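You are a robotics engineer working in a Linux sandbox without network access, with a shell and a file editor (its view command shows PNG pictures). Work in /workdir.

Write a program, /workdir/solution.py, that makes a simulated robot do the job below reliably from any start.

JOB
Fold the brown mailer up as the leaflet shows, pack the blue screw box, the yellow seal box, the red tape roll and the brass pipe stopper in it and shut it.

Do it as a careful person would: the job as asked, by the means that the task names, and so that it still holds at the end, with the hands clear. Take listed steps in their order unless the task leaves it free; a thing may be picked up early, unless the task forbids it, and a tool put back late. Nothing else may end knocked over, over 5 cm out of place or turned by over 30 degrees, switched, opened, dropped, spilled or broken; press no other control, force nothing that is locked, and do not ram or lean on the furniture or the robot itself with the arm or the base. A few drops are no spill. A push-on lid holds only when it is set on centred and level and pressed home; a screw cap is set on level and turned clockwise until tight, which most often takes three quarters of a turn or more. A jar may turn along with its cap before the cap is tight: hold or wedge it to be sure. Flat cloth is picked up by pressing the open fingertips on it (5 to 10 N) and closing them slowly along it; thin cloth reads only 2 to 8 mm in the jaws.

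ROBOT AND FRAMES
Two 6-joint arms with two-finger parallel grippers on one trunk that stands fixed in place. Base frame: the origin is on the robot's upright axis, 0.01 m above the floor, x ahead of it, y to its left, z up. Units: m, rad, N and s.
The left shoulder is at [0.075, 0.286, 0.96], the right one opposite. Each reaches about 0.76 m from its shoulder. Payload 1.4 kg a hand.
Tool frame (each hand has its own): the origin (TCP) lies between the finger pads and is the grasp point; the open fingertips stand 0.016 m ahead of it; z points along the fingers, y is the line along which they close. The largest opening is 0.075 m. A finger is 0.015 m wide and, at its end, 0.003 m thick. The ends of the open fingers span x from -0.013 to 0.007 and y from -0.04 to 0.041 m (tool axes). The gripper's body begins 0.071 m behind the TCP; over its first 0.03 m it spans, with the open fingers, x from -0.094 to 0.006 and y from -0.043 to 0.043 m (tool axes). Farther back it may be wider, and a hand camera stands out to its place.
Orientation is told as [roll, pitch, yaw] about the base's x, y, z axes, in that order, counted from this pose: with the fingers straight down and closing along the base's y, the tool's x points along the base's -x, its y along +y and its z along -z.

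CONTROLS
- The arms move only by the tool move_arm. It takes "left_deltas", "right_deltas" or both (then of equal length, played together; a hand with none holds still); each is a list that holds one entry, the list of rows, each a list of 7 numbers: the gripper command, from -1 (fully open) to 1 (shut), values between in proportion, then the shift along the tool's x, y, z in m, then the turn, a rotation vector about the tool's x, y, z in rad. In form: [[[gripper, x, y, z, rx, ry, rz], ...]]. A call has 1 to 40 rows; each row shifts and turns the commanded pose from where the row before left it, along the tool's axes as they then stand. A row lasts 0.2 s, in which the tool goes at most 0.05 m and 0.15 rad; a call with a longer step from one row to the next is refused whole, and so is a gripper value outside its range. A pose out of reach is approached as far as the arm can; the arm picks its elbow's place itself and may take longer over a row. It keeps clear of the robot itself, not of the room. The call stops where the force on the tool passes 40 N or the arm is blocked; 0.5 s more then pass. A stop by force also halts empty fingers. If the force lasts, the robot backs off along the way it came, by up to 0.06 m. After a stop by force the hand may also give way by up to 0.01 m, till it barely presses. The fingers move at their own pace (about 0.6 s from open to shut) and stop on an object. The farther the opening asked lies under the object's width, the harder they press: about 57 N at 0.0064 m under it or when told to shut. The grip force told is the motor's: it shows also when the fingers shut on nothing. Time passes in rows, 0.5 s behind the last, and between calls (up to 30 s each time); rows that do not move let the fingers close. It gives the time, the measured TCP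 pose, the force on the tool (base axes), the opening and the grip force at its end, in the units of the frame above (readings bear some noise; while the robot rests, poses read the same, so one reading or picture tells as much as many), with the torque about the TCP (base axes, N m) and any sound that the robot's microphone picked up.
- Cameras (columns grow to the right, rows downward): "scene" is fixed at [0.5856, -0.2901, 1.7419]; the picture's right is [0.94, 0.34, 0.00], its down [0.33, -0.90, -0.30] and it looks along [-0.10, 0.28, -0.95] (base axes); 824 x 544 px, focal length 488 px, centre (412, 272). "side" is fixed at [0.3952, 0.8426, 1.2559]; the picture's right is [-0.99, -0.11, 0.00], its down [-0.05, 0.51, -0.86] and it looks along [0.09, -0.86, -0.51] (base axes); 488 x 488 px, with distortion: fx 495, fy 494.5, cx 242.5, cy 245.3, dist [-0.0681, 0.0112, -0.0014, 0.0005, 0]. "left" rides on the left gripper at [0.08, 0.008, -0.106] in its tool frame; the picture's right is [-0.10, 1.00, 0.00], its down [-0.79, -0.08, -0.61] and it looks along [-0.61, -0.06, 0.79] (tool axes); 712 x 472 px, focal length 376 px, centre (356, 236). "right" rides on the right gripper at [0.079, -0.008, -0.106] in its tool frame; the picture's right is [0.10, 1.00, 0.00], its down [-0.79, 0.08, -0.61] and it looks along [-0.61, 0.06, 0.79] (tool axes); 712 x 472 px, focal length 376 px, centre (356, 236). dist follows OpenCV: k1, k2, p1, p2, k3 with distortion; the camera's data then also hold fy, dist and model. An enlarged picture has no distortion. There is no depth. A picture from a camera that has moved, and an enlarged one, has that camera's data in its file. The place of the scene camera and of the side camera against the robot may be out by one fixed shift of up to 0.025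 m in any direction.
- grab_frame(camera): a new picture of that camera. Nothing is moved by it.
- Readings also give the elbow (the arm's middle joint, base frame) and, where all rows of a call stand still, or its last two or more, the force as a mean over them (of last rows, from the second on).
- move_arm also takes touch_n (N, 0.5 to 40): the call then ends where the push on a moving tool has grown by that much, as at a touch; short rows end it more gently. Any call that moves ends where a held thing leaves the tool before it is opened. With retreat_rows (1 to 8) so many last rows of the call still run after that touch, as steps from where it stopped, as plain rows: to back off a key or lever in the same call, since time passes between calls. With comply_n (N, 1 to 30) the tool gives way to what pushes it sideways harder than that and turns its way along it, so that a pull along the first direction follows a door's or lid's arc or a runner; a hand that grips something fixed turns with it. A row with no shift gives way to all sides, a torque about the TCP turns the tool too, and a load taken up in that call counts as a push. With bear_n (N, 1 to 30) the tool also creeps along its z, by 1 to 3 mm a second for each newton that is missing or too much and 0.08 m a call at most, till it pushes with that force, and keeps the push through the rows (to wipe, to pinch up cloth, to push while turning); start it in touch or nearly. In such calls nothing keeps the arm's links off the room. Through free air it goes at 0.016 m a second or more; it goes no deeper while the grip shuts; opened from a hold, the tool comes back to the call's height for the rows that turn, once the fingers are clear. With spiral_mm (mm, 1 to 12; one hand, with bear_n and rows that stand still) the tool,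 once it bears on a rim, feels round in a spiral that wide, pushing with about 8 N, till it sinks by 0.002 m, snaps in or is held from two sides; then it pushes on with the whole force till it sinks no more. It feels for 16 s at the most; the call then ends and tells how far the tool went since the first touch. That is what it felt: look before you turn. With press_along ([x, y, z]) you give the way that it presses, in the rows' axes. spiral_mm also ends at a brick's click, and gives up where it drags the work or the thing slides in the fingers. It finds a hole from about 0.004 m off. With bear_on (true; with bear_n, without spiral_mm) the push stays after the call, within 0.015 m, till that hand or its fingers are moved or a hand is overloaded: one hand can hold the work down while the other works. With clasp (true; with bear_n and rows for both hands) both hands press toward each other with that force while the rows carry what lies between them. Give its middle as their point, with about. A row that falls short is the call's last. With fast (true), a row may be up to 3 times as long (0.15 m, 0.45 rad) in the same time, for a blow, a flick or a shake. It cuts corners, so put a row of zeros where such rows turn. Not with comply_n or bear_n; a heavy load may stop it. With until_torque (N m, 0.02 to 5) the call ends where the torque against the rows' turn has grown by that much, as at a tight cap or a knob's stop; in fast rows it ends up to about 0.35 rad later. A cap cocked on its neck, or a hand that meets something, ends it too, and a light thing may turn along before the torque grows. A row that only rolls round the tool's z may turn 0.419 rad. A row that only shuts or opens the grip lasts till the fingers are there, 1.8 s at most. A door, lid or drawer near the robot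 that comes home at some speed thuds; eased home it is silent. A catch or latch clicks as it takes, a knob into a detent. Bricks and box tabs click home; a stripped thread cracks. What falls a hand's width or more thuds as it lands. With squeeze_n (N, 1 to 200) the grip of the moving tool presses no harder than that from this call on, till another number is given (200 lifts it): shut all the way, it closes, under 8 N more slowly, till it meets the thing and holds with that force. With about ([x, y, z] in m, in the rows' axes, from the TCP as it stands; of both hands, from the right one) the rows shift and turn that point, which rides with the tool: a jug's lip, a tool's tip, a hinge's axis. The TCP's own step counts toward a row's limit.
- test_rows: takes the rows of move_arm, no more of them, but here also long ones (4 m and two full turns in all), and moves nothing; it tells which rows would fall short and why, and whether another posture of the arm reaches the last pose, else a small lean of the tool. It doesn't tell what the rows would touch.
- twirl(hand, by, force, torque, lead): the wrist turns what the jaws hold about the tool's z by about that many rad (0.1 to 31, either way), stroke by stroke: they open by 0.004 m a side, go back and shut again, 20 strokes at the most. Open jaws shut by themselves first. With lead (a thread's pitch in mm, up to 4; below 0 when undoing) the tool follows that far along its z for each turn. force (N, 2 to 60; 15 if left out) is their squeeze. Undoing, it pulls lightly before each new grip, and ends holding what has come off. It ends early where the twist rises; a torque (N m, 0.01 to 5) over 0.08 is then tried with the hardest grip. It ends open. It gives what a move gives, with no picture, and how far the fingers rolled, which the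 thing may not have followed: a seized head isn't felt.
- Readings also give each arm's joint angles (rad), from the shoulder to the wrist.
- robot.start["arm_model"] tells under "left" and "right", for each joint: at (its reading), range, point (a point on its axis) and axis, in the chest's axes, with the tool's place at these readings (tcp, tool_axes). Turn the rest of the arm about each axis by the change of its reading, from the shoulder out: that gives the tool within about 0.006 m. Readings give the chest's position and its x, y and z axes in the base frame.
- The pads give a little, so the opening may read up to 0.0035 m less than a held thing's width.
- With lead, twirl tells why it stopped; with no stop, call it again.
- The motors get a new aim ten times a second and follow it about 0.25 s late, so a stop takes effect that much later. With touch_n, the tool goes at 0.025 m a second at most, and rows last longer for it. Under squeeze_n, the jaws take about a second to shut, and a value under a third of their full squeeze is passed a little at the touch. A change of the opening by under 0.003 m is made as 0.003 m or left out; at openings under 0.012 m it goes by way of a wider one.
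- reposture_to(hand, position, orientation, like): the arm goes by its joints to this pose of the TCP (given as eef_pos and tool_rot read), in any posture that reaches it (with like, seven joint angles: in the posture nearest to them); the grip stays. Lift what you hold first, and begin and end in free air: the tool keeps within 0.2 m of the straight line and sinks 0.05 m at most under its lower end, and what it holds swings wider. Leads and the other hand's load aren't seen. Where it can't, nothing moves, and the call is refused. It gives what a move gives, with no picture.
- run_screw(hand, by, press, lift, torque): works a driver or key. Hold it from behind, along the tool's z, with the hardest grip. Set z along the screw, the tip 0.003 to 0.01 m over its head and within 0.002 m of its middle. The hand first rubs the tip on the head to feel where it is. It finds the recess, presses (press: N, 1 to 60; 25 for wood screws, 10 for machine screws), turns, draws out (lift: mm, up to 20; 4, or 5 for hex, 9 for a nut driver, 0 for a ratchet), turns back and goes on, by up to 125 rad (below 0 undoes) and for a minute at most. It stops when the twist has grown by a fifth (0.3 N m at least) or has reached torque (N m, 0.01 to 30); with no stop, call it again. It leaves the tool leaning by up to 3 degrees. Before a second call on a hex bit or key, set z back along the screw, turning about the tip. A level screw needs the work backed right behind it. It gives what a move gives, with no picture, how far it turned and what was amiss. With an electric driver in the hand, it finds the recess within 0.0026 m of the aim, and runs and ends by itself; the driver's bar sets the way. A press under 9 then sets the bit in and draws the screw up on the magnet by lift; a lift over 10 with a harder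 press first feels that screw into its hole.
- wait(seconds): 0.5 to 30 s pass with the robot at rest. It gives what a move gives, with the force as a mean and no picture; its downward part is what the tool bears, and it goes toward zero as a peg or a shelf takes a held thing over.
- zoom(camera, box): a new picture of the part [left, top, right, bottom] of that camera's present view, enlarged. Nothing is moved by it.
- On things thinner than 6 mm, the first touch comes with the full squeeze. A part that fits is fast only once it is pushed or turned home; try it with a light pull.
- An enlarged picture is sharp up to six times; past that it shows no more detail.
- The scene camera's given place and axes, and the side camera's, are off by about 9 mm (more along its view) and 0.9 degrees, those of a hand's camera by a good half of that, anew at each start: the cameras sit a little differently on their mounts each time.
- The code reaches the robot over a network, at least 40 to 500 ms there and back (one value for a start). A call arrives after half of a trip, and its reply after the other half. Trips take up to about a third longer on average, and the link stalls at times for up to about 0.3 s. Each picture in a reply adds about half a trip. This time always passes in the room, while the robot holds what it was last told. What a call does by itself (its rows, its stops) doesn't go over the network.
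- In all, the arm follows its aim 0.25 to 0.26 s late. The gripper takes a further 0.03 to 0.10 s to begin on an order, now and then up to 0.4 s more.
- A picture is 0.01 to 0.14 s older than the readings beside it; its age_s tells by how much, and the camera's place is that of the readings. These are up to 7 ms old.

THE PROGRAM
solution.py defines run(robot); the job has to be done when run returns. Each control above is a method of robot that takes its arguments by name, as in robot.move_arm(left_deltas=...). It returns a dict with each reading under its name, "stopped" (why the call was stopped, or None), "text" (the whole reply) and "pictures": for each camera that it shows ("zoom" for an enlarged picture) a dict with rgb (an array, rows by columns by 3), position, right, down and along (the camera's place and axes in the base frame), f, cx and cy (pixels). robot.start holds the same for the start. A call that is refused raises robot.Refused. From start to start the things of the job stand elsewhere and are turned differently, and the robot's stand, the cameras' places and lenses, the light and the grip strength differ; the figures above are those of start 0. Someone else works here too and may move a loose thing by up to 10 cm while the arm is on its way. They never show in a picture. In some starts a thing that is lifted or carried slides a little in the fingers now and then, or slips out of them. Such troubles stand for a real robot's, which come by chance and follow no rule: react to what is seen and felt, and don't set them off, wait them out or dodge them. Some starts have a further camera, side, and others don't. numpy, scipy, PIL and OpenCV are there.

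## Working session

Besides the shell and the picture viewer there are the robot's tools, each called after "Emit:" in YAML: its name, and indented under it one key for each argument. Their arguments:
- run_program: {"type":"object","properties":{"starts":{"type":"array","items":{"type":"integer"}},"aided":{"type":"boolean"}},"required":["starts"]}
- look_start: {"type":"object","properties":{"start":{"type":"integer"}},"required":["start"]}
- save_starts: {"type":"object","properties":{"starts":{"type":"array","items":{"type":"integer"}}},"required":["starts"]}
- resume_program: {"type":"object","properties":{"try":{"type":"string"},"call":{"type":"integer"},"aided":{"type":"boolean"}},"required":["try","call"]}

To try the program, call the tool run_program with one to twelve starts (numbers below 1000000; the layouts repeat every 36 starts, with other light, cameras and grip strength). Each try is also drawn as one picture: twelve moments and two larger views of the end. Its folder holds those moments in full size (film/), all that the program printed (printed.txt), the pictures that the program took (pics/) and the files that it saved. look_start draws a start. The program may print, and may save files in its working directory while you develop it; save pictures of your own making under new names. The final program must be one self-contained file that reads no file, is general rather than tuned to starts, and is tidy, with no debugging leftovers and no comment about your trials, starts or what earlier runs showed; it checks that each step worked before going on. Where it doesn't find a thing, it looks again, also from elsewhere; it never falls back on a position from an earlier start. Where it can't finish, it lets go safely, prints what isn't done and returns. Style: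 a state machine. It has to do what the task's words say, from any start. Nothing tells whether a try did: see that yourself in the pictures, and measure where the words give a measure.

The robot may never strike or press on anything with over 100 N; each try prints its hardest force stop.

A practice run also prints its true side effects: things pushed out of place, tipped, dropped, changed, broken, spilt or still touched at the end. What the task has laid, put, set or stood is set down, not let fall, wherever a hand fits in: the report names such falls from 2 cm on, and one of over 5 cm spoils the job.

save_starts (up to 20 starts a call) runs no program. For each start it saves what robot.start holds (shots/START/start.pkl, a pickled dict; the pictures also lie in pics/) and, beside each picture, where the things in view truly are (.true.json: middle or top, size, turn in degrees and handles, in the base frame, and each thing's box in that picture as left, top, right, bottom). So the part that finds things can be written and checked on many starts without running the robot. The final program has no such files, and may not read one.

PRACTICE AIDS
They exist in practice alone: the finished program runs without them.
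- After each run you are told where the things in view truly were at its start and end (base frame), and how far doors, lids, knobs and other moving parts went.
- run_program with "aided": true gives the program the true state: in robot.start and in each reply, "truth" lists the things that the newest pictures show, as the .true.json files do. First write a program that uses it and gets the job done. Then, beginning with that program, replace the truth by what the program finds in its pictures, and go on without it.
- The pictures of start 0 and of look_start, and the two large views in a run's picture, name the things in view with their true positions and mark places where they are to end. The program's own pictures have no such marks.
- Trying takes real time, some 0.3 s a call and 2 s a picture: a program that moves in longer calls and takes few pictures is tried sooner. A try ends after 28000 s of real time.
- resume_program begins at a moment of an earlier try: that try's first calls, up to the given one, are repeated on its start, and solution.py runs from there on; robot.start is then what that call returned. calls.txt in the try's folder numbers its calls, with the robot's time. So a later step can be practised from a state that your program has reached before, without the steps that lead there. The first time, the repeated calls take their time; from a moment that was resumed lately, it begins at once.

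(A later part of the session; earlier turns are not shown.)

```bash
cd /workdir && cat src/10_geometry.py src/20_arm.py src/30_mailer.py
```

```text
"""Folds a flat mailer blank into a box, packs four things into it and shuts it.

Lengths are in mm, forces in N; angles are in degrees except for joint angles.
"""
from dataclasses import dataclass, field, replace
from itertools import product

import cv2
import numpy as np
from scipy import ndimage
from scipy.optimize import least_squares
from scipy.spatial.distance import cdist
from scipy.spatial.transform import Rotation

# ---------------------------------------------------------------- geometry

DEG = np.pi / 180
X, Y, Z = np.eye(3)


def sin(angle):
    return np.sin(angle * DEG)


def cos(angle):
    return np.cos(angle * DEG)


def dot(a, b):
    return (a * b).sum(-1)


def cross(a, b):
    a, b = np.asarray(a), np.asarray(b)
    return a[..., [1, 2, 0]] * b[..., [2, 0, 1]] - a[..., [2, 0, 1]] * b[..., [1, 2, 0]]


def norm(v):
    return np.sqrt(np.square(v).sum(-1))


def unit(v):
    v = np.asarray(v, float)
    return v / np.maximum(norm(v), 1e-9)[..., None]


def turn(axis, radians, origin=(0, 0, 0)):
    """Frames at origin, turned about the coordinate axis of that number."""
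    radians = np.asarray(radians, float)
    out = np.zeros(radians.shape + (4, 4))
    i, j = (axis + 1) % 3, (axis + 2) % 3
    out[..., axis, axis] = out[..., 3, 3] = 1
    out[..., i, i] = out[..., j, j] = np.cos(radians)
    out[..., j, i] = np.sin(radians)
    out[..., i, j] = -np.sin(radians)
    out[..., :3, 3] = origin
    return out


def shift(x=0., y=0., z=0.):
    return turn(0, 0, (x, y, z))


def level(x, y, z, yaw):
    return turn(2, yaw * DEG, (x, y, z))


def heading(frame):
    return np.arctan2(frame[1, 0], frame[0, 0]) / DEG


def axes(origin, x, z):
    """The frame with this z axis whose x axis lies nearest to the one given."""
    y = unit(cross(z, x))
    out = shift(*origin)
    out[:3, :3] = np.c_[cross(y, unit(z)), y, unit(z)]
    return out


def from_vector(v):
    out = shift(*v[:3])
    out[:3, :3] = Rotation.from_rotvec(np.asarray(v[3:6]) * DEG).as_matrix()
    return out


def to_vector(frame):
    return np.r_[frame[:3, 3], Rotation.from_matrix(frame[:3, :3]).as_rotvec() / DEG]


inv = np.linalg.inv


def apply(frame, points):
    return np.asarray(points, float) @ frame[:3, :3].T + frame[:3, 3]


def between(a, b, part):
    return a @ from_vector(to_vector(inv(a) @ b) * part)


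def box_distance(points, low, high):
    d = np.maximum(np.asarray(low) - points, points - np.asarray(high))
    return norm(np.maximum(d, 0)) + np.minimum(d.max(-1), 0)


class Setback(Exception):
    """A step did not work."""
# ---------------------------------------------------------------- arms

SIDES = ('left', 'right')
OPEN = 75
TIP = np.array([0, 0, 18.])
SERVO = np.array([250, 300, 200, 12.8, 12.8, 10.2])         # N m / rad
FLEX = np.array([.04, .04, .04, .35, .45, .4]) * DEG        # behind the motors, per N m
PLAY = np.array([.1, .1, .15, .2, .2, .2]) * DEG
MASSES = [(1, 1.47, (0, 0, 130)), (2, .98, (120, 0, 55)), (3, .47, (60, 0, 50)),
          (4, .4, (35, 0, 0)), (5, .75, (5, 0, 75))]
TRUNK = [((-200, -432, 790), (166, 432, 882)), ((-140, -40, 0), (5, 40, 2000))]
FINGER = np.array([(1, 1, 12, 3), (3, 3, -4, 4), (-17, 3, -4, 4), (0, 6, -22, 6), (-33, 6, -22, 6),
                   (-2, 8, -40, 8), (-25, 8, -40, 8), (-49, 8, -40, 8), (-5, 11, -58, 11),
                   (-45, 11, -58, 11), (-85, 11, -62, 11), (-3, 13, -76, 12), (-45, 13, -76, 12),
                   (-87, 13, -76, 12)], float)
BLADES = 16     # so many of an arm's balls, the first ones, stand for the blades of the fingers


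@dataclass
class Step:
    """Where the tool shall truly be, and the force that it shall exert with its point `at`."""
    pose: np.ndarray
    width: float
    force: np.ndarray = field(default_factory=lambda: np.zeros(3))
    at: np.ndarray = field(default_factory=lambda: TIP)
    angles: dict = field(default_factory=dict)      # the folds that have changed by this step

    def moved(self, by):
        return replace(self, pose=by @ self.pose)

    def back(self, distance, width):
        return replace(self, pose=self.pose @ shift(z=-distance), width=width, force=np.zeros(3))

    def folding(self, angles):
        return replace(self, angles=angles)


def rod(a, b, radius, count):
    return np.c_[np.linspace(a, b, count), np.full(count, radius)]


def carried(frames, point):
    return (frames[..., :3, :3] @ np.asarray(point, float)[..., None])[..., 0] + frames[..., :3, 3]


class Arm:
    """Kinematics, give and calibration of one arm; all of it works on stacks of poses too."""

    def __init__(self, side, start):
        self.side = side
        self.sign = 1 if side == 'left' else -1
        self.shoulder = np.array([60, 300 * self.sign, 960.])
        self.low, self.high = np.delete(start['arm_model'][side]['range'], 2, 0).T
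        self.offset, self.flex, self.tip = np.zeros(6), FLEX, TIP
        self.note(start)
        self.mount = inv(self.read) @ camera_pose(start['pictures'][side])
        self.drawn_mount = self.mount.copy()
        self.order, self.opening = self.read, self.width

    def note(self, reply):
        def reading(name):
            return np.array(reply[f'{self.side}_{name}'])
        self.read = shift(*reading('eef_pos') * 1000)
        self.read[:3, :3] = Rotation.from_euler('xyz', reading('tool_rot')).as_matrix() * [-1, 1, -1]
        self.force, self.torque = reading('ft_force'), reading('wrist_torque')
        self.width = float(reading('width')) * 1000

    def links(self, q):
        s, q = self.sign, np.moveaxis(q, -1, 0)
        out = [turn(2, -s * q[0], self.shoulder)]
        for step in (turn(1, q[1], (20, 0, 0)), turn(1, q[2] - np.pi / 2, (0, 0, 264)),
                     turn(1, q[3], (245, 0, 60)), turn(2, s * (q[4] - np.pi / 2), (74, 0, 0)),
                     turn(1, np.pi / 2) @ turn(2, -s * q[5]), shift(44, 0, 166.3)):
            out.append(out[-1] @ step)
        return out

    def tool(self, q):
        return self.links(q)[-1]

    def joints(self, pose):
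        s, x, z = self.sign, pose[..., :3, 0], pose[..., :3, 2]
        wrist = pose[..., :3, 3] - 44 * x - 166.3 * z - self.shoulder
        outward = unit(wrist * [1, 1, 0])
        across = cross(Z, outward)
        lean = np.clip(dot(z, across), -1, 1)
        link = unit(z - lean[..., None] * across)
        under = cross(across, link)
        far, high = dot(wrist - 74 * link, outward) - 20, (wrist - 74 * link)[..., 2]
        upper, fore = 264, np.hypot(245, 60)
        bend = np.arccos(np.clip((far ** 2 + high ** 2 - upper ** 2 - fore ** 2) / (2 * upper * fore), -1, 1))
        second = np.arctan2(far, high) - np.arctan2(fore * np.sin(bend), upper + fore * np.cos(bend))
        third = bend + np.arctan2(60, 245)
        return np.stack([-s * np.arctan2(outward[..., 1], outward[..., 0]), second, third,
                         np.arctan2(-link[..., 2], dot(link, outward)) - second - third + np.pi / 2,
                         np.pi / 2 + s * np.arcsin(lean),
                         -s * np.arctan2(dot(cross(under, x), z), dot(under, x))], -1)

    def leeway(self, q):
        """How far, in rad, the joints are from their stops and the elbow from being stretched."""
        return np.minimum(np.minimum(q - self.low, self.high - q).min(-1), q[..., 2] - .5)

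    def torques(self, links, point, force, torque=(0, 0, 0)):
        s = self.sign
        lines = [(2, -s), (1, 1), (1, 1), (1, 1), (2, s), (2, -s)]
        return np.stack([k * dot(link[..., :3, i], cross(point - link[..., :3, 3], force) / 1000 + torque)
                         for link, (i, k) in zip(links, lines)], -1)

    def sag(self, q, load=0.):
        """What the joints truly stand at beyond their readings."""
        links = self.links(q)
        for k, mass, centre in MASSES:
            load = load + self.torques(links, carried(links[k], centre), -9.81 * mass * Z) * (np.arange(6) <= k)
        return self.offset + self.flex * load + PLAY * np.tanh(load / .2)

    def pose(self, loaded=True):
        """The tool's true pose by the last readings."""
        q = self.joints(self.read)
        load = self.torques(self.links(q), self.read[:3, 3], self.force, self.torque)
        return self.tool(q + self.sag(q, load * loaded))

    def aim(self, steps):
        """For each step the true joint angles, and those that have to be ordered for it."""
        poses = np.array([step.pose for step in steps])
        q = self.joints(poses)
        load = self.torques(self.links(q), carried(poses, [step.at for step in steps]),
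                            -np.array([step.force for step in steps]))
        return q, q - self.sag(q, load) - load / SERVO

    def balls(self, q, width):
        """Centres and radii of balls that cover the arm, from the fingertips up."""
        half = np.r_[FINGER + [0, width / 2, 0, 0],
                     [(x, y, -76, 12) for x in (-3, -30, -60, -87) for y in (10, 32)]]
        hand = np.r_[np.stack([half, half * [1, -1, 1, 1]], 1).reshape(-1, 4),
                     rod((-44, 0, -105), (-44, 0, -170), 30, 4), rod((0, 0, -125), (60, 0, -125), 8, 4),
                     [(89, 0, -118, 24)]]
        parts = [(6, hand), (3, rod((74, 0, 45), (74, 0, 85), 32, 3)), (3, rod((0, 0, 0), (40, 0, 50), 38, 3)),
                 (2, rod((10, 0, 60), (215, 0, 60), 35, 7)), (1, rod((0, 0, 90), (0, 0, 264), 42, 5))]
        links = self.links(q)
        return (np.concatenate([carried(links[k][..., None, :, :], part[:, :3]) for k, part in parts], -2),
                np.concatenate([part[:, 3] for _, part in parts]))
# ---------------------------------------------------------------- the mailer
# Its frame lies in the middle of the base: x toward the right wall, y toward the lid, z up.

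CARD = 2.8
SIGN = {'left': -1, 'right': 1}


@dataclass
class Panel:
    parent: str
    pivot: tuple        # a point on the crease
    outward: tuple      # from the crease across the panel, as the blank lies flat
    outline: list       # counterclockwise


def mirrored(outline):
    return [(-x, y) for x, y in reversed(outline)]


def cut_panels():
    def whole(half):
        return half + mirrored(half)
    panels = {
        'base': Panel('', (0, 0), (0, 1), whole([(93.2, -56.5), (93.2, 56.5)])),
        'front wall': Panel('base', (0, -56.5), (0, -1),
                            whole([(4, -110.8), (8, -113.5), (11, -120.7), (90, -120.7), (90, -56.5)])),
        'back wall': Panel('base', (0, 56.5), (0, 1), whole([(90, 56.5), (90, 121.5)])),
        'lid': Panel('back wall', (0, 121.5), (0, 1), whole([(82, 121.5), (82, 231.3)])),
        'tuck': Panel('lid', (0, 231.3), (0, 1),
                      whole([(77.3, 231.3), (77.3, 269), (75.7, 277), (71.4, 283.4), (65, 287.8), (57, 289.3)]))}
    ear = [(90, 59.5), (138, 59.5), (142, 63.5), (142, 102.7), (117.8, 116.8), (90, 118.7)]
    right = {
        'front ear': ('front wall', (90, -80), [(x, -y) for x, y in reversed(ear)]),
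        'back ear': ('back wall', (90, 80), ear),
        'outer wall': ('base', (93.2, 0),
                       [(93.2, -56.5), (97, -57.7), (158.2, -57.7), (158.2, 57.7), (97, 57.7), (93.2, 56.5)]),
        'wall top': ('{} outer wall', (158.2, 0), [(158.2, -53.7), (165.2, -53.5), (165.2, 53.5), (158.2, 53.7)]),
        'inner wall': ('{} wall top', (165.2, 0), [(165.2, -53.5), (227, -50.7), (227, 50.7), (165.2, 53.5)]),
        'wing': ('lid', (82, 187), [(82, 123.7), (91, 125), (100, 128.5), (109.5, 135), (119, 144),
                                    (128.5, 156), (137.7, 170.5), (137.7, 204.5), (82, 224)])}
    for (side, k), (name, (parent, (x, y), outline)) in product(SIGN.items(), right.items()):
        panels[f'{side} {name}'] = Panel(parent.format(side), (k * x, y), (k, 0),
                                         outline if k > 0 else mirrored(outline))
    return panels


PANELS = cut_panels()
NAMES = list(PANELS)
SLOTS = [[(x, y), (x, y + 23.6), (x + 4.7, y + 23.6), (x + 4.7, y)] for x in (-88.7, 84) for y in (-41.3, 17.7)]


def draw_plan():
    """The number of the panel at each half millimetre of the flat blank, or -1."""
    plan = np.full((1200, 1200), -1, np.int16)
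    for number, outline in [*enumerate(panel.outline for panel in PANELS.values()), *product([-1], SLOTS)]:
        cv2.fillPoly(plan, [np.round(np.array(outline) * 2 + 600).astype(np.int32)], number)
    return plan


PLAN = draw_plan()


def panel_at(points):
    column, row = np.moveaxis(np.clip(np.round(points[..., :2] * 2 + 600), 0, 1199).astype(int), -1, 0)
    return PLAN[row, column]


def sample_edges():
    """Points along the rims of all panels: panel number, place, outward direction, cut or crease."""
    rows = []
    for number, outline in [*enumerate(panel.outline for panel in PANELS.values()), *product([0], SLOTS)]:
        corners = np.c_[outline, np.zeros(len(outline))]
        for a, b in zip(corners, np.roll(corners, -1, 0)):
            along = unit(b - a)
            if norm(b - a) > 8:
                rows += [(number, *a + along * s, *cross(along, Z)) for s in np.arange(2, norm(b - a) - 1.5, 3)]
    rows = np.array(rows)
    rows = rows[(abs(rows[:, 1]) < 226) | (abs(abs(rows[:, 2]) - 29.5) > 13)]       # leave the tabs out
    return rows[:, 0].astype(int), rows[:, 1:4], rows[:, 4:], panel_at(rows[:, 1:4] + rows[:, 4:]) < 0


EDGE_PANEL, EDGE_POINT, EDGE_OUT, EDGE_CUT = sample_edges()


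def panel_frames(angles):
    """What takes each panel from its place in the flat blank to where these fold angles put it."""
    frames = {'': np.eye(4)}
    for name, panel in PANELS.items():
        x, y = panel.outward
        fold = turn(abs(x), (y - x) * angles.get(name, 0) * DEG, (*panel.pivot, 0))
        frames[name] = frames[panel.parent] @ fold @ shift(-panel.pivot[0], -panel.pivot[1])
    return np.array([frames[name] for name in NAMES])


def first_hit(frames, eye, points):
    """Where the rays from the eye through the points first meet card: 1 is at the point."""
    nearest = np.full(len(points), np.inf)
    for number, back in enumerate(inv(frames)):
        start, way = apply(back, eye), (points - eye) @ back[:3, :3].T
        part = -start[2] / np.where(abs(way[:, 2]) < 1e-9, 1e-9, way[:, 2])
        hit = (part > 0) & (panel_at(start + part[:, None] * way) == number)
        nearest = np.minimum(nearest, np.where(hit, part, np.inf))
    return nearest


BOUNDS = np.array([[[[*pick(panel.outline, 0), k * CARD / 2]] for panel in PANELS.values()]
                   for pick, k in ((np.min, -1), (np.max, 1))])


def card_distance(frames, points):
    local = (points.reshape(-1, 3) - frames[:, None, :3, 3]) @ frames[:, :3, :3]
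    return box_distance(local, *BOUNDS).min(0).reshape(points.shape[:-1])


def span(name):
    """How far a panel reaches from its crease."""
    panel = PANELS[name]
    return dot(np.subtract(panel.outline, panel.pivot), panel.outward).max()


def crease(name, angles=None, along=0):
    """The frame of a panel's crease: x outward in its parent's plane, y along it, z to the inside."""
    panel = PANELS[name]
    parent = panel_frames(angles or {})[NAMES.index(panel.parent)]
    return parent @ axes((*panel.pivot, 0), (*panel.outward, 0), Z) @ shift(y=along)


def rest_after(angle):
    """The angle to which a crease springs back from this one."""
    return max(0, .6 * (angle - 15))
```

```bash
cd /workdir && cat src/40_vision.py src/50_cell.py
```

```text
# ---------------------------------------------------------------- pictures

BROWN = .34     # log(red / blue) of the card beyond that of grey things


def camera_pose(picture):
    return axes(np.array(picture['position']) * 1000, picture['right'], picture['along'])


class View:
    """A picture with its camera and its colour features."""

    def __init__(self, picture, pose):
        self.pose, self.rgb = pose, np.asarray(picture['rgb'])
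        self.focal = np.array([picture['f'], picture.get('fy') or picture['f']])
        self.centre = np.array([picture['cx'], picture['cy']])
        self.size = np.array(self.rgb.shape[1::-1])
        if picture.get('dist') is not None:
            lens = np.r_[np.c_[np.diag(self.focal), self.centre - .5], [Z]]
            self.rgb = cv2.undistort(self.rgb, lens, np.array(picture['dist'], float))
        red, green, blue = np.moveaxis(cv2.GaussianBlur(self.rgb.astype(np.float32), (0, 0), .7) + 3, -1, 0)
        self.light = np.log((red + green + blue) / 3)
        warm, fresh = np.log(red / blue), np.log(green / np.sqrt(red * blue))
        sound = (green > 60) & (red < 250)
        counts = ndimage.gaussian_filter1d(np.histogram(warm[sound], 100, (-.2, .8))[0] * 1., 2) + 1
        grey = -.195 + .01 * np.argmax(np.sqrt(counts[:50]) + np.sqrt(counts[34:84]))
        self.warm, self.fresh = warm - np.float32(grey), fresh - np.median(fresh[sound])
        likely = (abs(self.fresh) < .1) & (self.warm < 2 * BROWN)
        self.card = np.clip(self.warm / BROWN, 0, 1) * likely
        self.brown = red - np.float32(np.exp(grey)) * blue
        self.seen = np.ones(red.shape, np.float32)

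    def project(self, points, pose=None):
        local = apply(inv(self.pose if pose is None else pose), points)
        depth = local[..., 2]
        return self.centre + self.focal * local[..., :2] / np.maximum(depth, 1)[..., None], depth

    def rays(self, pixels):
        flat = (np.asarray(pixels, float) - self.centre) / self.focal
        return np.concatenate([flat, np.ones(flat.shape[:-1] + (1,))], -1) @ self.pose[:3, :3].T

    def on_plane(self, pixels, height):
        rays = self.rays(pixels)
        return self.pose[:3, 3] + rays * ((height - self.pose[2, 3]) / np.minimum(rays[..., 2:], -1e-3))

    @staticmethod
    def sample(image, pixels):
        pixels = np.clip(pixels - .5, -9, 9999).astype(np.float32)
        return cv2.remap(image, pixels.reshape(len(pixels), -1, 2), None, cv2.INTER_LINEAR).reshape(pixels.shape[:-1])

    def hide_balls(self, centres, radii):
        for pixel, depth, radius in zip(*self.project(centres), radii):
            if depth > radius + 20:
                cv2.circle(self.seen, pixel.astype(int).tolist(), int(self.focal[0] * (radius + 14) / depth), 0, -1)

    def hide_hand(self, tool, width):
        blade = [(7, -1, 17), (-6, -1, 17), (7, 4, 17), (-6, 4, 17),
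                 (7, -1, -66), (-80, -1, -66), (7, 26, -66), (-80, 26, -66)]
        body = list(product((9, -99), (-max(44, width / 2 + 26), max(44, width / 2 + 26)), (-63, -110)))
        for corners in [(np.array(blade) + [0, width / 2, 0]) * [1, k, 1] for k in (1, -1)] + [body]:
            hull = cv2.convexHull(self.project(apply(tool, corners))[0].astype(np.int32))
            cv2.fillPoly(self.seen, [hull], 0)
            cv2.polylines(self.seen, [hull], True, 0, 9)


def find_apex(view, near):
    """The pixel of the fingertip that points up the picture near this one."""
    left, top = int(near[0]) - 36, int(near[1]) - 36
    patch = cv2.GaussianBlur(view.rgb[top:top + 84, left:left + 72, 0].astype(np.float32), (0, 0), .6)
    patch = cv2.resize(patch, None, fx=4, fy=4, interpolation=cv2.INTER_CUBIC)
    dark, bright = np.percentile(patch[-40:], 10), np.median(patch[:120])
    limit = dark + .4 * (bright - dark)
    for _ in range(3):
        labels, _ = ndimage.label(cv2.morphologyEx((patch < limit).astype(np.uint8), cv2.MORPH_OPEN,
                                                   cv2.getStructuringElement(cv2.MORPH_ELLIPSE, (13, 13))))
        counts = np.bincount(labels[-1], minlength=2)[1:]
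        rows, columns = np.nonzero(labels == counts.argmax() + 1)
        if not counts.any() or rows.min() < 8:
            return None
        end = rows.min()
        crown = columns[rows < end + 14]
        middle = int(crown.mean())
        dark = np.median(patch[rows, columns][rows < end + 50])
        bright = np.median(patch[max(0, end - 24):end - 6, max(0, middle - 24):middle + 24])
        limit = (dark + bright) / 2
    if bright < 1.5 * dark or np.ptp(crown) > 44:
        return None
    return np.array([left + (crown.mean() + .5) / 4, top + np.sort(rows)[12] / 4])


def find_camera_place(view, mount):
    """Where on the tool the hand's camera sits, by the tips of the open fingers."""
    tips = np.array([(6, -OPEN / 2 - 1.5, 15.5), (6, OPEN / 2 + 1.5, 15.5)])
    pixels = [find_apex(view, near) for near in view.project(tips, mount)[0]]
    if any(pixel is None for pixel in pixels):
        return None
    rays = view.rays(pixels) @ view.pose[:3, :3] @ mount[:3, :3].T
    lengths = np.linalg.lstsq(np.c_[-rays[0], rays[1]], tips[1] - tips[0], rcond=None)[0]
    return (tips - rays * lengths[:, None]).mean(0)


class Rims:
    """The rims of the mailer that a view should show: outlines, and cut edges in front of card."""

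    def __init__(self, view, place, angles, only=None):
        frames, eye = place @ panel_frames(angles), view.pose[:3, 3]
        index = np.flatnonzero(np.isin(EDGE_PANEL, only)) if only else np.arange(len(EDGE_PANEL))
        own = frames[EDGE_PANEL[index]]
        middle, face = carried(own, EDGE_POINT[index]), own[:, :3, 2]
        out = carried(own, EDGE_OUT[index]) - own[:, :3, 3]
        raised = middle[:, 2] > place[2, 3] + 6
        bare = EDGE_CUT[index] & raised & (dot(out, unit(eye - middle)) > .3)
        lift = np.sign(dot(face, eye - middle)) * CARD / 2 * ~bare
        points = middle + face * lift[:, None]
        pixel, depth = view.project(points)
        normal = unit((view.project(points + cross(face, out))[0] - pixel)[:, ::-1] * [-1, 1])
        normal *= np.sign(dot(normal, view.project(points + out)[0] - pixel))[:, None]
        shown = (depth > 30) & (view.sample(view.seen, pixel) > .9) & (first_hit(frames, eye, points) > 1 - 5 / depth)
        beside = normal * np.clip(2 * view.focal[0] / np.maximum(depth, 1), 2, 5)[:, None]
        outer, inner = (np.isfinite(first_hit(frames, eye, eye + view.rays(pixel + k * beside))) for k in (1, -2))
        outline = inner & ~outer
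        keep = shown & (outline | bare)
        self.panel, self.flat = EDGE_PANEL[index][keep], (EDGE_POINT[index] + lift[:, None] * Z)[keep]
        self.pixel, self.normal, self.outline, self.depth = pixel[keep], normal[keep], outline[keep], depth[keep]

    def search(self, view, reach):
        """For each rim point how many pixels outward the picture shows it, and how clearly."""
        blur = max(1., reach / 10)
        steps = np.arange(-reach - 3 * blur - 4, reach + 3 * blur + 4.1, .5)
        line = self.pixel[:, None] + self.normal[:, None] * steps[:, None]
        beside = 1.5 * self.normal[:, None, ::-1] * [-1, 1]

        def profile(image, sigma, order=0):
            values = sum(view.sample(image, line + k * beside) for k in (-1, 0, 1)) / 3
            return ndimage.gaussian_filter1d(values, 2 * sigma, 1, order) * (5 * sigma) ** order
        step = np.clip(-profile(view.card, blur + 1, 1), 0, 1)
        sharp = -profile(view.brown, blur, 1) / np.maximum(profile(view.brown, blur).max(1, keepdims=True), 8)
        groove = profile(view.light, max(blur, 2), 2) * profile(view.card, 5) * .8
        score = np.where(self.outline[:, None], np.minimum(3 * step, 1) * sharp, groove)
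        score *= (profile(view.seen, blur + 1) > .97) * (abs(steps) <= reach)
        rows, best = np.arange(len(score)), (score * (1 - .4 * (steps / reach) ** 2)).argmax(1)
        before, peak, after = (score[rows, best + k] for k in (-1, 0, 1))
        fine = np.clip(.25 * (before - after) / np.minimum(before - 2 * peak + after, -1e-6), -.5, .5)
        return steps[best] + fine, peak * (before > 0) * (after > 0)


def find_mailer(view, place, angles, reach, turns):
    """The mailer's rough place on the table, up to reach away and turned by one of the turns."""
    cell, half = 3, 120
    span = np.arange(-half - reach // cell, half + reach // cell + 1) * cell
    ground = apply(place, np.stack([*np.meshgrid(span, span), np.zeros((len(span),) * 2)], -1))
    pixels, depth = view.project(ground)
    shown = (np.clip(4 * view.sample(view.card, pixels) - 2, -1, 1) * view.sample(view.seen, pixels) * (depth > 30))
    inner = ground[reach // cell:, reach // cell:][:2 * half + 1, :2 * half + 1]
    shape = np.isfinite(first_hit(place @ panel_frames(angles), view.pose[:3, 3], inner.reshape(-1, 3)))
    shape = shape.reshape(inner.shape[:2]).astype(np.float32)
    found = []
    for angle in turns:
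        turned = cv2.warpAffine(shape, cv2.getRotationMatrix2D((half, half), -float(angle), 1), shape.shape)
        scores = cv2.matchTemplate(shown.astype(np.float32), turned, cv2.TM_CCORR)
        away = span[half:len(span) - half]
        scores -= .5 * np.hypot(*np.meshgrid(away, away)) + abs(angle)
        row, column = np.unravel_index(scores.argmax(), scores.shape)
        found.append((scores.max(), away[column], away[row], 0, angle))
    return place @ level(*max(found)[1:])


def find_angle(view, place, angles, name, choices):
    """Of the choices, the fold angle at which the picture shows most of that panel's rims."""
    scores = []
    for angle in choices:
        rims = Rims(view, place, {**angles, name: angle}, [NAMES.index(name)])
        scores.append((np.minimum(rims.search(view, 5)[1], .6) - .15).sum() if len(rims.panel) else 0)
    return choices[np.argmax(scores)], max(scores)


@dataclass
class Fit:
    place: np.ndarray
    angles: dict
    matched: np.ndarray     # rim points of each panel that the picture shows where they should be
    share: float            # of all rim points that it should show


def fit_mailer(view, place, angles, doubt, free=(), reaches=(14, 8, 4, 3, 3)):
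    """Moves the mailer's place, within about doubt, and the free angles onto the picture's edges."""
    def state(v):
        return place @ from_vector(v), {**angles, **{n: angles.get(n, 0) + d for n, d in zip(loose, v[6:])}}
    loose = {**{name: 1 for name, angle in angles.items() if abs(angle) > 5}, **dict.fromkeys(free, 10)}
    spread = np.r_[doubt, list(loose.values())]
    v = np.zeros(len(spread))
    for reach in reaches:
        rims = Rims(view, *state(v))
        if len(rims.panel) < 10:
            return Fit(place, angles, np.zeros(len(NAMES)), 0)
        offset, clarity = rims.search(view, reach)
        target = rims.pixel + rims.normal * offset[:, None]
        weight = (clarity > .25) * np.where(rims.outline, 1, .5)

        def misses(v):
            moved, folds = state(v)
            points = carried((moved @ panel_frames(folds))[rims.panel], rims.flat)
            return np.r_[dot(view.project(points)[0] - target, rims.normal) * weight, 2 * v / spread]

        def loss(squares):
            out = np.array([np.log1p(squares), 1 / (1 + squares), 0 * squares])
            out[0, -len(v):], out[1, -len(v):] = squares[-len(v):], 1
            return out
        v = least_squares(misses, v, loss=loss, f_scale=reach / 5, max_nfev=8).x
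    good = (weight > 0) & (abs(misses(v)[:-len(v)]) < 1.5)
    return Fit(*state(v), np.bincount(rims.panel[good], minlength=len(NAMES)), good.mean())
# ---------------------------------------------------------------- moving and looking

def other(side):
    return SIDES[side == 'left']


class Cell:
    """The robot at the table, and what it knows about the mailer."""

    def __init__(self, robot):
        self.robot = robot
        self.arms = {side: Arm(side, robot.start) for side in SIDES}
        self.place = level(380, 0, 750, 0)      # the middle of the arms' reach: where the search begins
        self.height = self.place[2, 3]
        self.angles = {}
        self.scene_error = np.eye(4)
        self.shots = []
        self.heard = ''

    def call(self, name, **arguments):
        reply = getattr(self.robot, name)(**arguments)
        for side, arm in self.arms.items():
            if side + '_eef_pos' in reply:
                arm.note(reply)
        return reply

    def send(self, orders, pace, spin, **options):
        """Plays lists of (pose, opening), one for each hand, with at most pace and spin to a row."""
        rows = {side: [] for side in orders}
        for k in range(max(map(len, orders.values()))):
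            goals = {side: path[min(k, len(path) - 1)] for side, path in orders.items()}
            ways = {side: to_vector(inv(self.arms[side].order) @ goals[side][0]) for side in orders}
            count = int(max(max(norm(way[:3]) / pace, norm(way[3:]) / spin) for way in ways.values())) + 1
            for side, (pose, opening) in goals.items():
                marks = [from_vector(ways[side] * i / count) for i in range(count + 1)]
                grip = float(np.clip(1 - 2 * opening / OPEN, -1, 1))
                rows[side] += [[grip, *(to_vector(inv(a) @ b) * np.repeat([.001, DEG], 3)).tolist()]
                               for a, b in zip(marks, marks[1:])]
                self.arms[side].order, self.arms[side].opening = pose, opening
        for first in range(0, max(map(len, rows.values())), 40):
            reply = self.call('move_arm', **{side + '_deltas': [rows[side][first:first + 40]] for side in rows},
                              **options)
            self.heard += reply['text']
            if reply['stopped'] or 'out of reach' in reply['text']:
                for side in orders:
                    self.arms[side].order = self.arms[side].read
                raise Setback(reply['stopped'] or 'a pose was out of reach')

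    def move(self, paths, pace=12, spin=6, squeeze=200):
        """Takes each hand named in paths through its steps."""
        orders = {}
        for side, steps in paths.items():
            arm = self.arms[side]
            q = arm.aim(steps)[1]
            if arm.leeway(q).min() < .005 or self.room(side, q, steps[0].width, None) < 0:
                raise Setback(f'the {side} arm cannot make this move')
            orders[side] = [(pose, step.width) for pose, step in zip(arm.tool(q), steps)]
        self.send(orders, pace, spin, squeeze_n=squeeze)

    def sweep(self, side, steps=None):
        """Centres and radii of balls that cover an arm along these steps, or as it stands."""
        arm = self.arms[side]
        q = np.concatenate(arm.aim(steps)) if steps else arm.joints(np.array([arm.read, arm.order]))
        centres, radii = arm.balls(q, max(step.width for step in steps) if steps else arm.width)
        return centres.reshape(-1, 3), np.tile(radii, len(q))

    def room(self, side, q, width, beside):
        """The least distance of the arm, at these joint angles, from the trunk and from the balls beside it."""
        centres, radii = self.arms[side].balls(q, width)
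        nearest = np.min([box_distance(centres, *box) for box in TRUNK], 0)
        if beside:
            apart = cdist(centres.reshape(-1, 3), beside[0]) - beside[1]
            nearest = np.minimum(nearest, apart.min(1).reshape(nearest.shape) - 4)
        return (nearest - radii).min()

    def clearance(self, side, q, width, first=0, angles=None):
        """The least distance of the arm's balls, from the first on, from the table and the mailer."""
        centres, radii = self.arms[side].balls(q, width)
        frames = self.place @ panel_frames({**self.angles, **(angles or {})})
        nearest = np.minimum(card_distance(frames, centres), centres[..., 2] - self.place[2, 3])
        return (nearest - radii)[..., first:].min()

    def ease(self, side, steps, beside=None):
        """How comfortably a hand can make these steps, its fingers touching the work; below 0 it cannot."""
        arm, width = self.arms[side], max(step.width for step in steps)
        leeway = arm.leeway(arm.joints(np.array([step.pose for step in steps]))).min()
        if leeway < 0:
            return leeway - 1
        true, ordered = arm.aim(steps)
        both = np.r_[true, ordered]
        return min(arm.leeway(both).min(), self.room(side, both, width, beside) / 150,
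                   *(self.clearance(side, q, step.width, BLADES, step.angles) / 50 for q, step in zip(true, steps)))

    def travel(self, side, step):
        """Takes a hand through free air to a step."""
        arm = self.arms[side]
        start, end = arm.joints(arm.order), arm.aim([step])[1][0]
        width = max(arm.width, step.width)

        def free(q):
            return min(self.room(side, q, width, self.sweep(other(side))), arm.leeway(q).min() * 500,
                       self.clearance(side, q + arm.offset, width))

        def raised(q, height):
            pose = arm.tool(q)
            inward = unit((arm.shoulder - pose[:3, 3]) * [1, 1, 0]) * height * .3
            return np.clip(arm.joints(shift(*inward + height * Z) @ pose), arm.low + .05, arm.high - .05)
        need, chance = min(15, free(start) - 2, free(end) - 2), np.random.default_rng(0)
        routes = [[]] + [[raised(start, a), raised(end, b)]
                         for a, b in sorted(product((0, 50, 110, 180), repeat=2), key=sum)]
        routes += [[raised(start, 50), raised((start + end) / 2, 120) + chance.normal(0, .4, 6), raised(end, 50)]
                   for _ in range(60)]
        for route in routes:
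            marks = [start, *route, end]
            path = np.concatenate([np.linspace(a, b, int(abs(b - a).max() / .09) + 2)[1:]
                                   for a, b in zip(marks, marks[1:])])
            if free(path) >= need:
                self.send({side: [(pose, step.width) for pose in arm.tool(path)]}, 48, 8.4, squeeze_n=200)
                if norm(to_vector(inv(arm.order) @ arm.read) / np.repeat([8, 3], 3)) > 1:
                    arm.order = arm.read
                return
        raise Setback(f'the {side} arm finds no free way')

    def park(self, side):
        arm = self.arms[side]
        pose = level(150, 580 * arm.sign, 1000, 69 * arm.sign) @ turn(1, np.pi)
        if norm(arm.pose(False)[:3, 3] - pose[:3, 3]) > 40:
            self.travel(side, Step(pose, OPEN))

    def view(self, camera, box=None):
        """A new picture, with the parts that the robot hides marked."""
        reply = (self.call('grab_frame', camera=camera) if box is None else
                 self.call('zoom', camera=camera, box=[int(edge) for edge in box]))
        picture = reply['pictures'][camera if box is None else 'zoom']
        if camera in SIDES:
            arm = self.arms[camera]
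            view = View(picture, arm.pose(False) @ arm.mount)
            view.hide_hand(arm.pose(False), arm.width)
        else:
            view = View(picture, self.scene_error @ camera_pose(picture))
            corners = view.project(np.array(list(product(*zip(*TRUNK[0])))))[0]
            cv2.fillPoly(view.seen, [cv2.convexHull(corners[1::2].astype(np.int32))], 0)
        for side, arm in self.arms.items():
            if side != camera:
                view.hide_balls(*arm.balls(arm.joints(arm.pose(False)), arm.width))
        return view

    def overhead(self, point, radius):
        """An enlarged picture from the scene camera of what lies within radius of a point."""
        picture = self.robot.start['pictures']['scene']
        size = np.array(picture['rgb'].shape[1::-1])
        x, y, depth = apply(inv(self.scene_error @ camera_pose(picture)), point)
        half = size / size[1] * min(radius * picture['f'] / depth, size[1] / 2 - 1)
        middle = np.clip([picture['cx'], picture['cy']] + picture['f'] * np.array([x, y]) / depth, half, size - half)
        return self.view('scene', [*middle - half, *middle + half])

    def match(self, view, free=None, doubt=(10, 10, 1, .15, .15, 4)):
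        """The best fit of the mailer to a view; free names panels and the angles that they may have."""
        flat, fits = level(*self.place[:2, 3], self.height, heading(self.place)), []
        for reach, turns in ((0, [0]), (45, range(-12, 13, 2)), (150, range(-40, 41, 2))):
            place, angles = find_mailer(view, flat, self.angles, reach, turns) if reach else flat, dict(self.angles)
            if free:
                place = fit_mailer(view, place, angles, doubt, (), (14, 8, 4)).place
                for name, choices in free.items():
                    angles[name] = find_angle(view, place, angles, name, choices)[0]
            fits.append(fit_mailer(view, place, angles, doubt, list(free or ()), (14, 8, 4, 3, 3)[bool(free):]))
            if fits[-1].share > .75:
                break
        return max(fits, key=lambda fit: fit.share * fit.matched.sum() ** .5)

    def look(self, camera, free=None):
        """Brings the mailer's place, and the free angles, up to date; tells whether it was recognised."""
        view = self.view(camera) if camera in SIDES else self.overhead(apply(self.place, (0, 50, 0)), 260)
        fit = self.match(view, free)
        if fit.share < .55 or fit.matched.sum() < 40:
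            return None
        self.place, self.angles = fit.place, fit.angles
        return fit

    def gauge(self, side, pose):
        """Takes one picture of the flat blank for the calibration of the arms."""
        arm = self.arms[side]
        self.travel(side, Step(pose, OPEN))
        view = self.view(side)
        flat = level(*self.place[:3, 3], heading(self.place))
        fits = [fit_mailer(view, find_mailer(view, shift(z=rise) @ flat, {}, 75, range(-12, 13, 2)), {},
                           (20, 20, 20, 4, 4, 4), (), (30, 20, 14, 8, 4, 3, 3))
                for rise in ((0,) if any(shot[0] == side for shot in self.shots) else (-25, 0, 25))]
        fit = max(fits, key=lambda fit: fit.share)
        if fit.share > .7 and fit.matched.sum() > 80:
            self.shots.append((side, arm.joints(arm.read), inv(fit.place) @ view.pose,
                               find_camera_place(view, arm.drawn_mount)))
            self.calibrate()

    def calibrate(self):
        """Fits the joints' offsets, the cameras' mounts and the blank's place to the pictures taken."""
        for side, arm in self.arms.items():
            places = [shot[3] for shot in self.shots if shot[0] == side and shot[3] is not None]
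            if places:
                arm.drawn_mount[:3, 3] = np.median(places, 0)
        rough, tips = level(*self.place[:3, 3], heading(self.place)), shift(6, 0, 15.5)

        def misses(v):
            self.place, out = rough @ level(*v[30:]), [v[:30] / np.tile(np.repeat([3, .3, .4], [6, 6, 3]), 2)]
            for arm, part in zip(self.arms.values(), v[:30].reshape(2, 15)):
                arm.offset, arm.flex = part[:6] * DEG, FLEX * (1 + part[6:12])
                arm.mount = tips @ from_vector([0, 0, 0, *part[12:]]) @ inv(tips) @ arm.drawn_mount
                shots = [shot for shot in self.shots if shot[0] == arm.side]
                if shots:
                    q = np.array([shot[1] for shot in shots])
                    seen = self.place @ np.array([shot[2] for shot in shots]) @ inv(arm.mount)
                    out += [to_vector(d) / np.repeat([1, .3], 3) for d in inv(arm.tool(q + arm.sag(q))) @ seen]
            return np.concatenate(out)
        misses(least_squares(misses, np.zeros(34), loss='soft_l1', f_scale=2, max_nfev=12).x)
```

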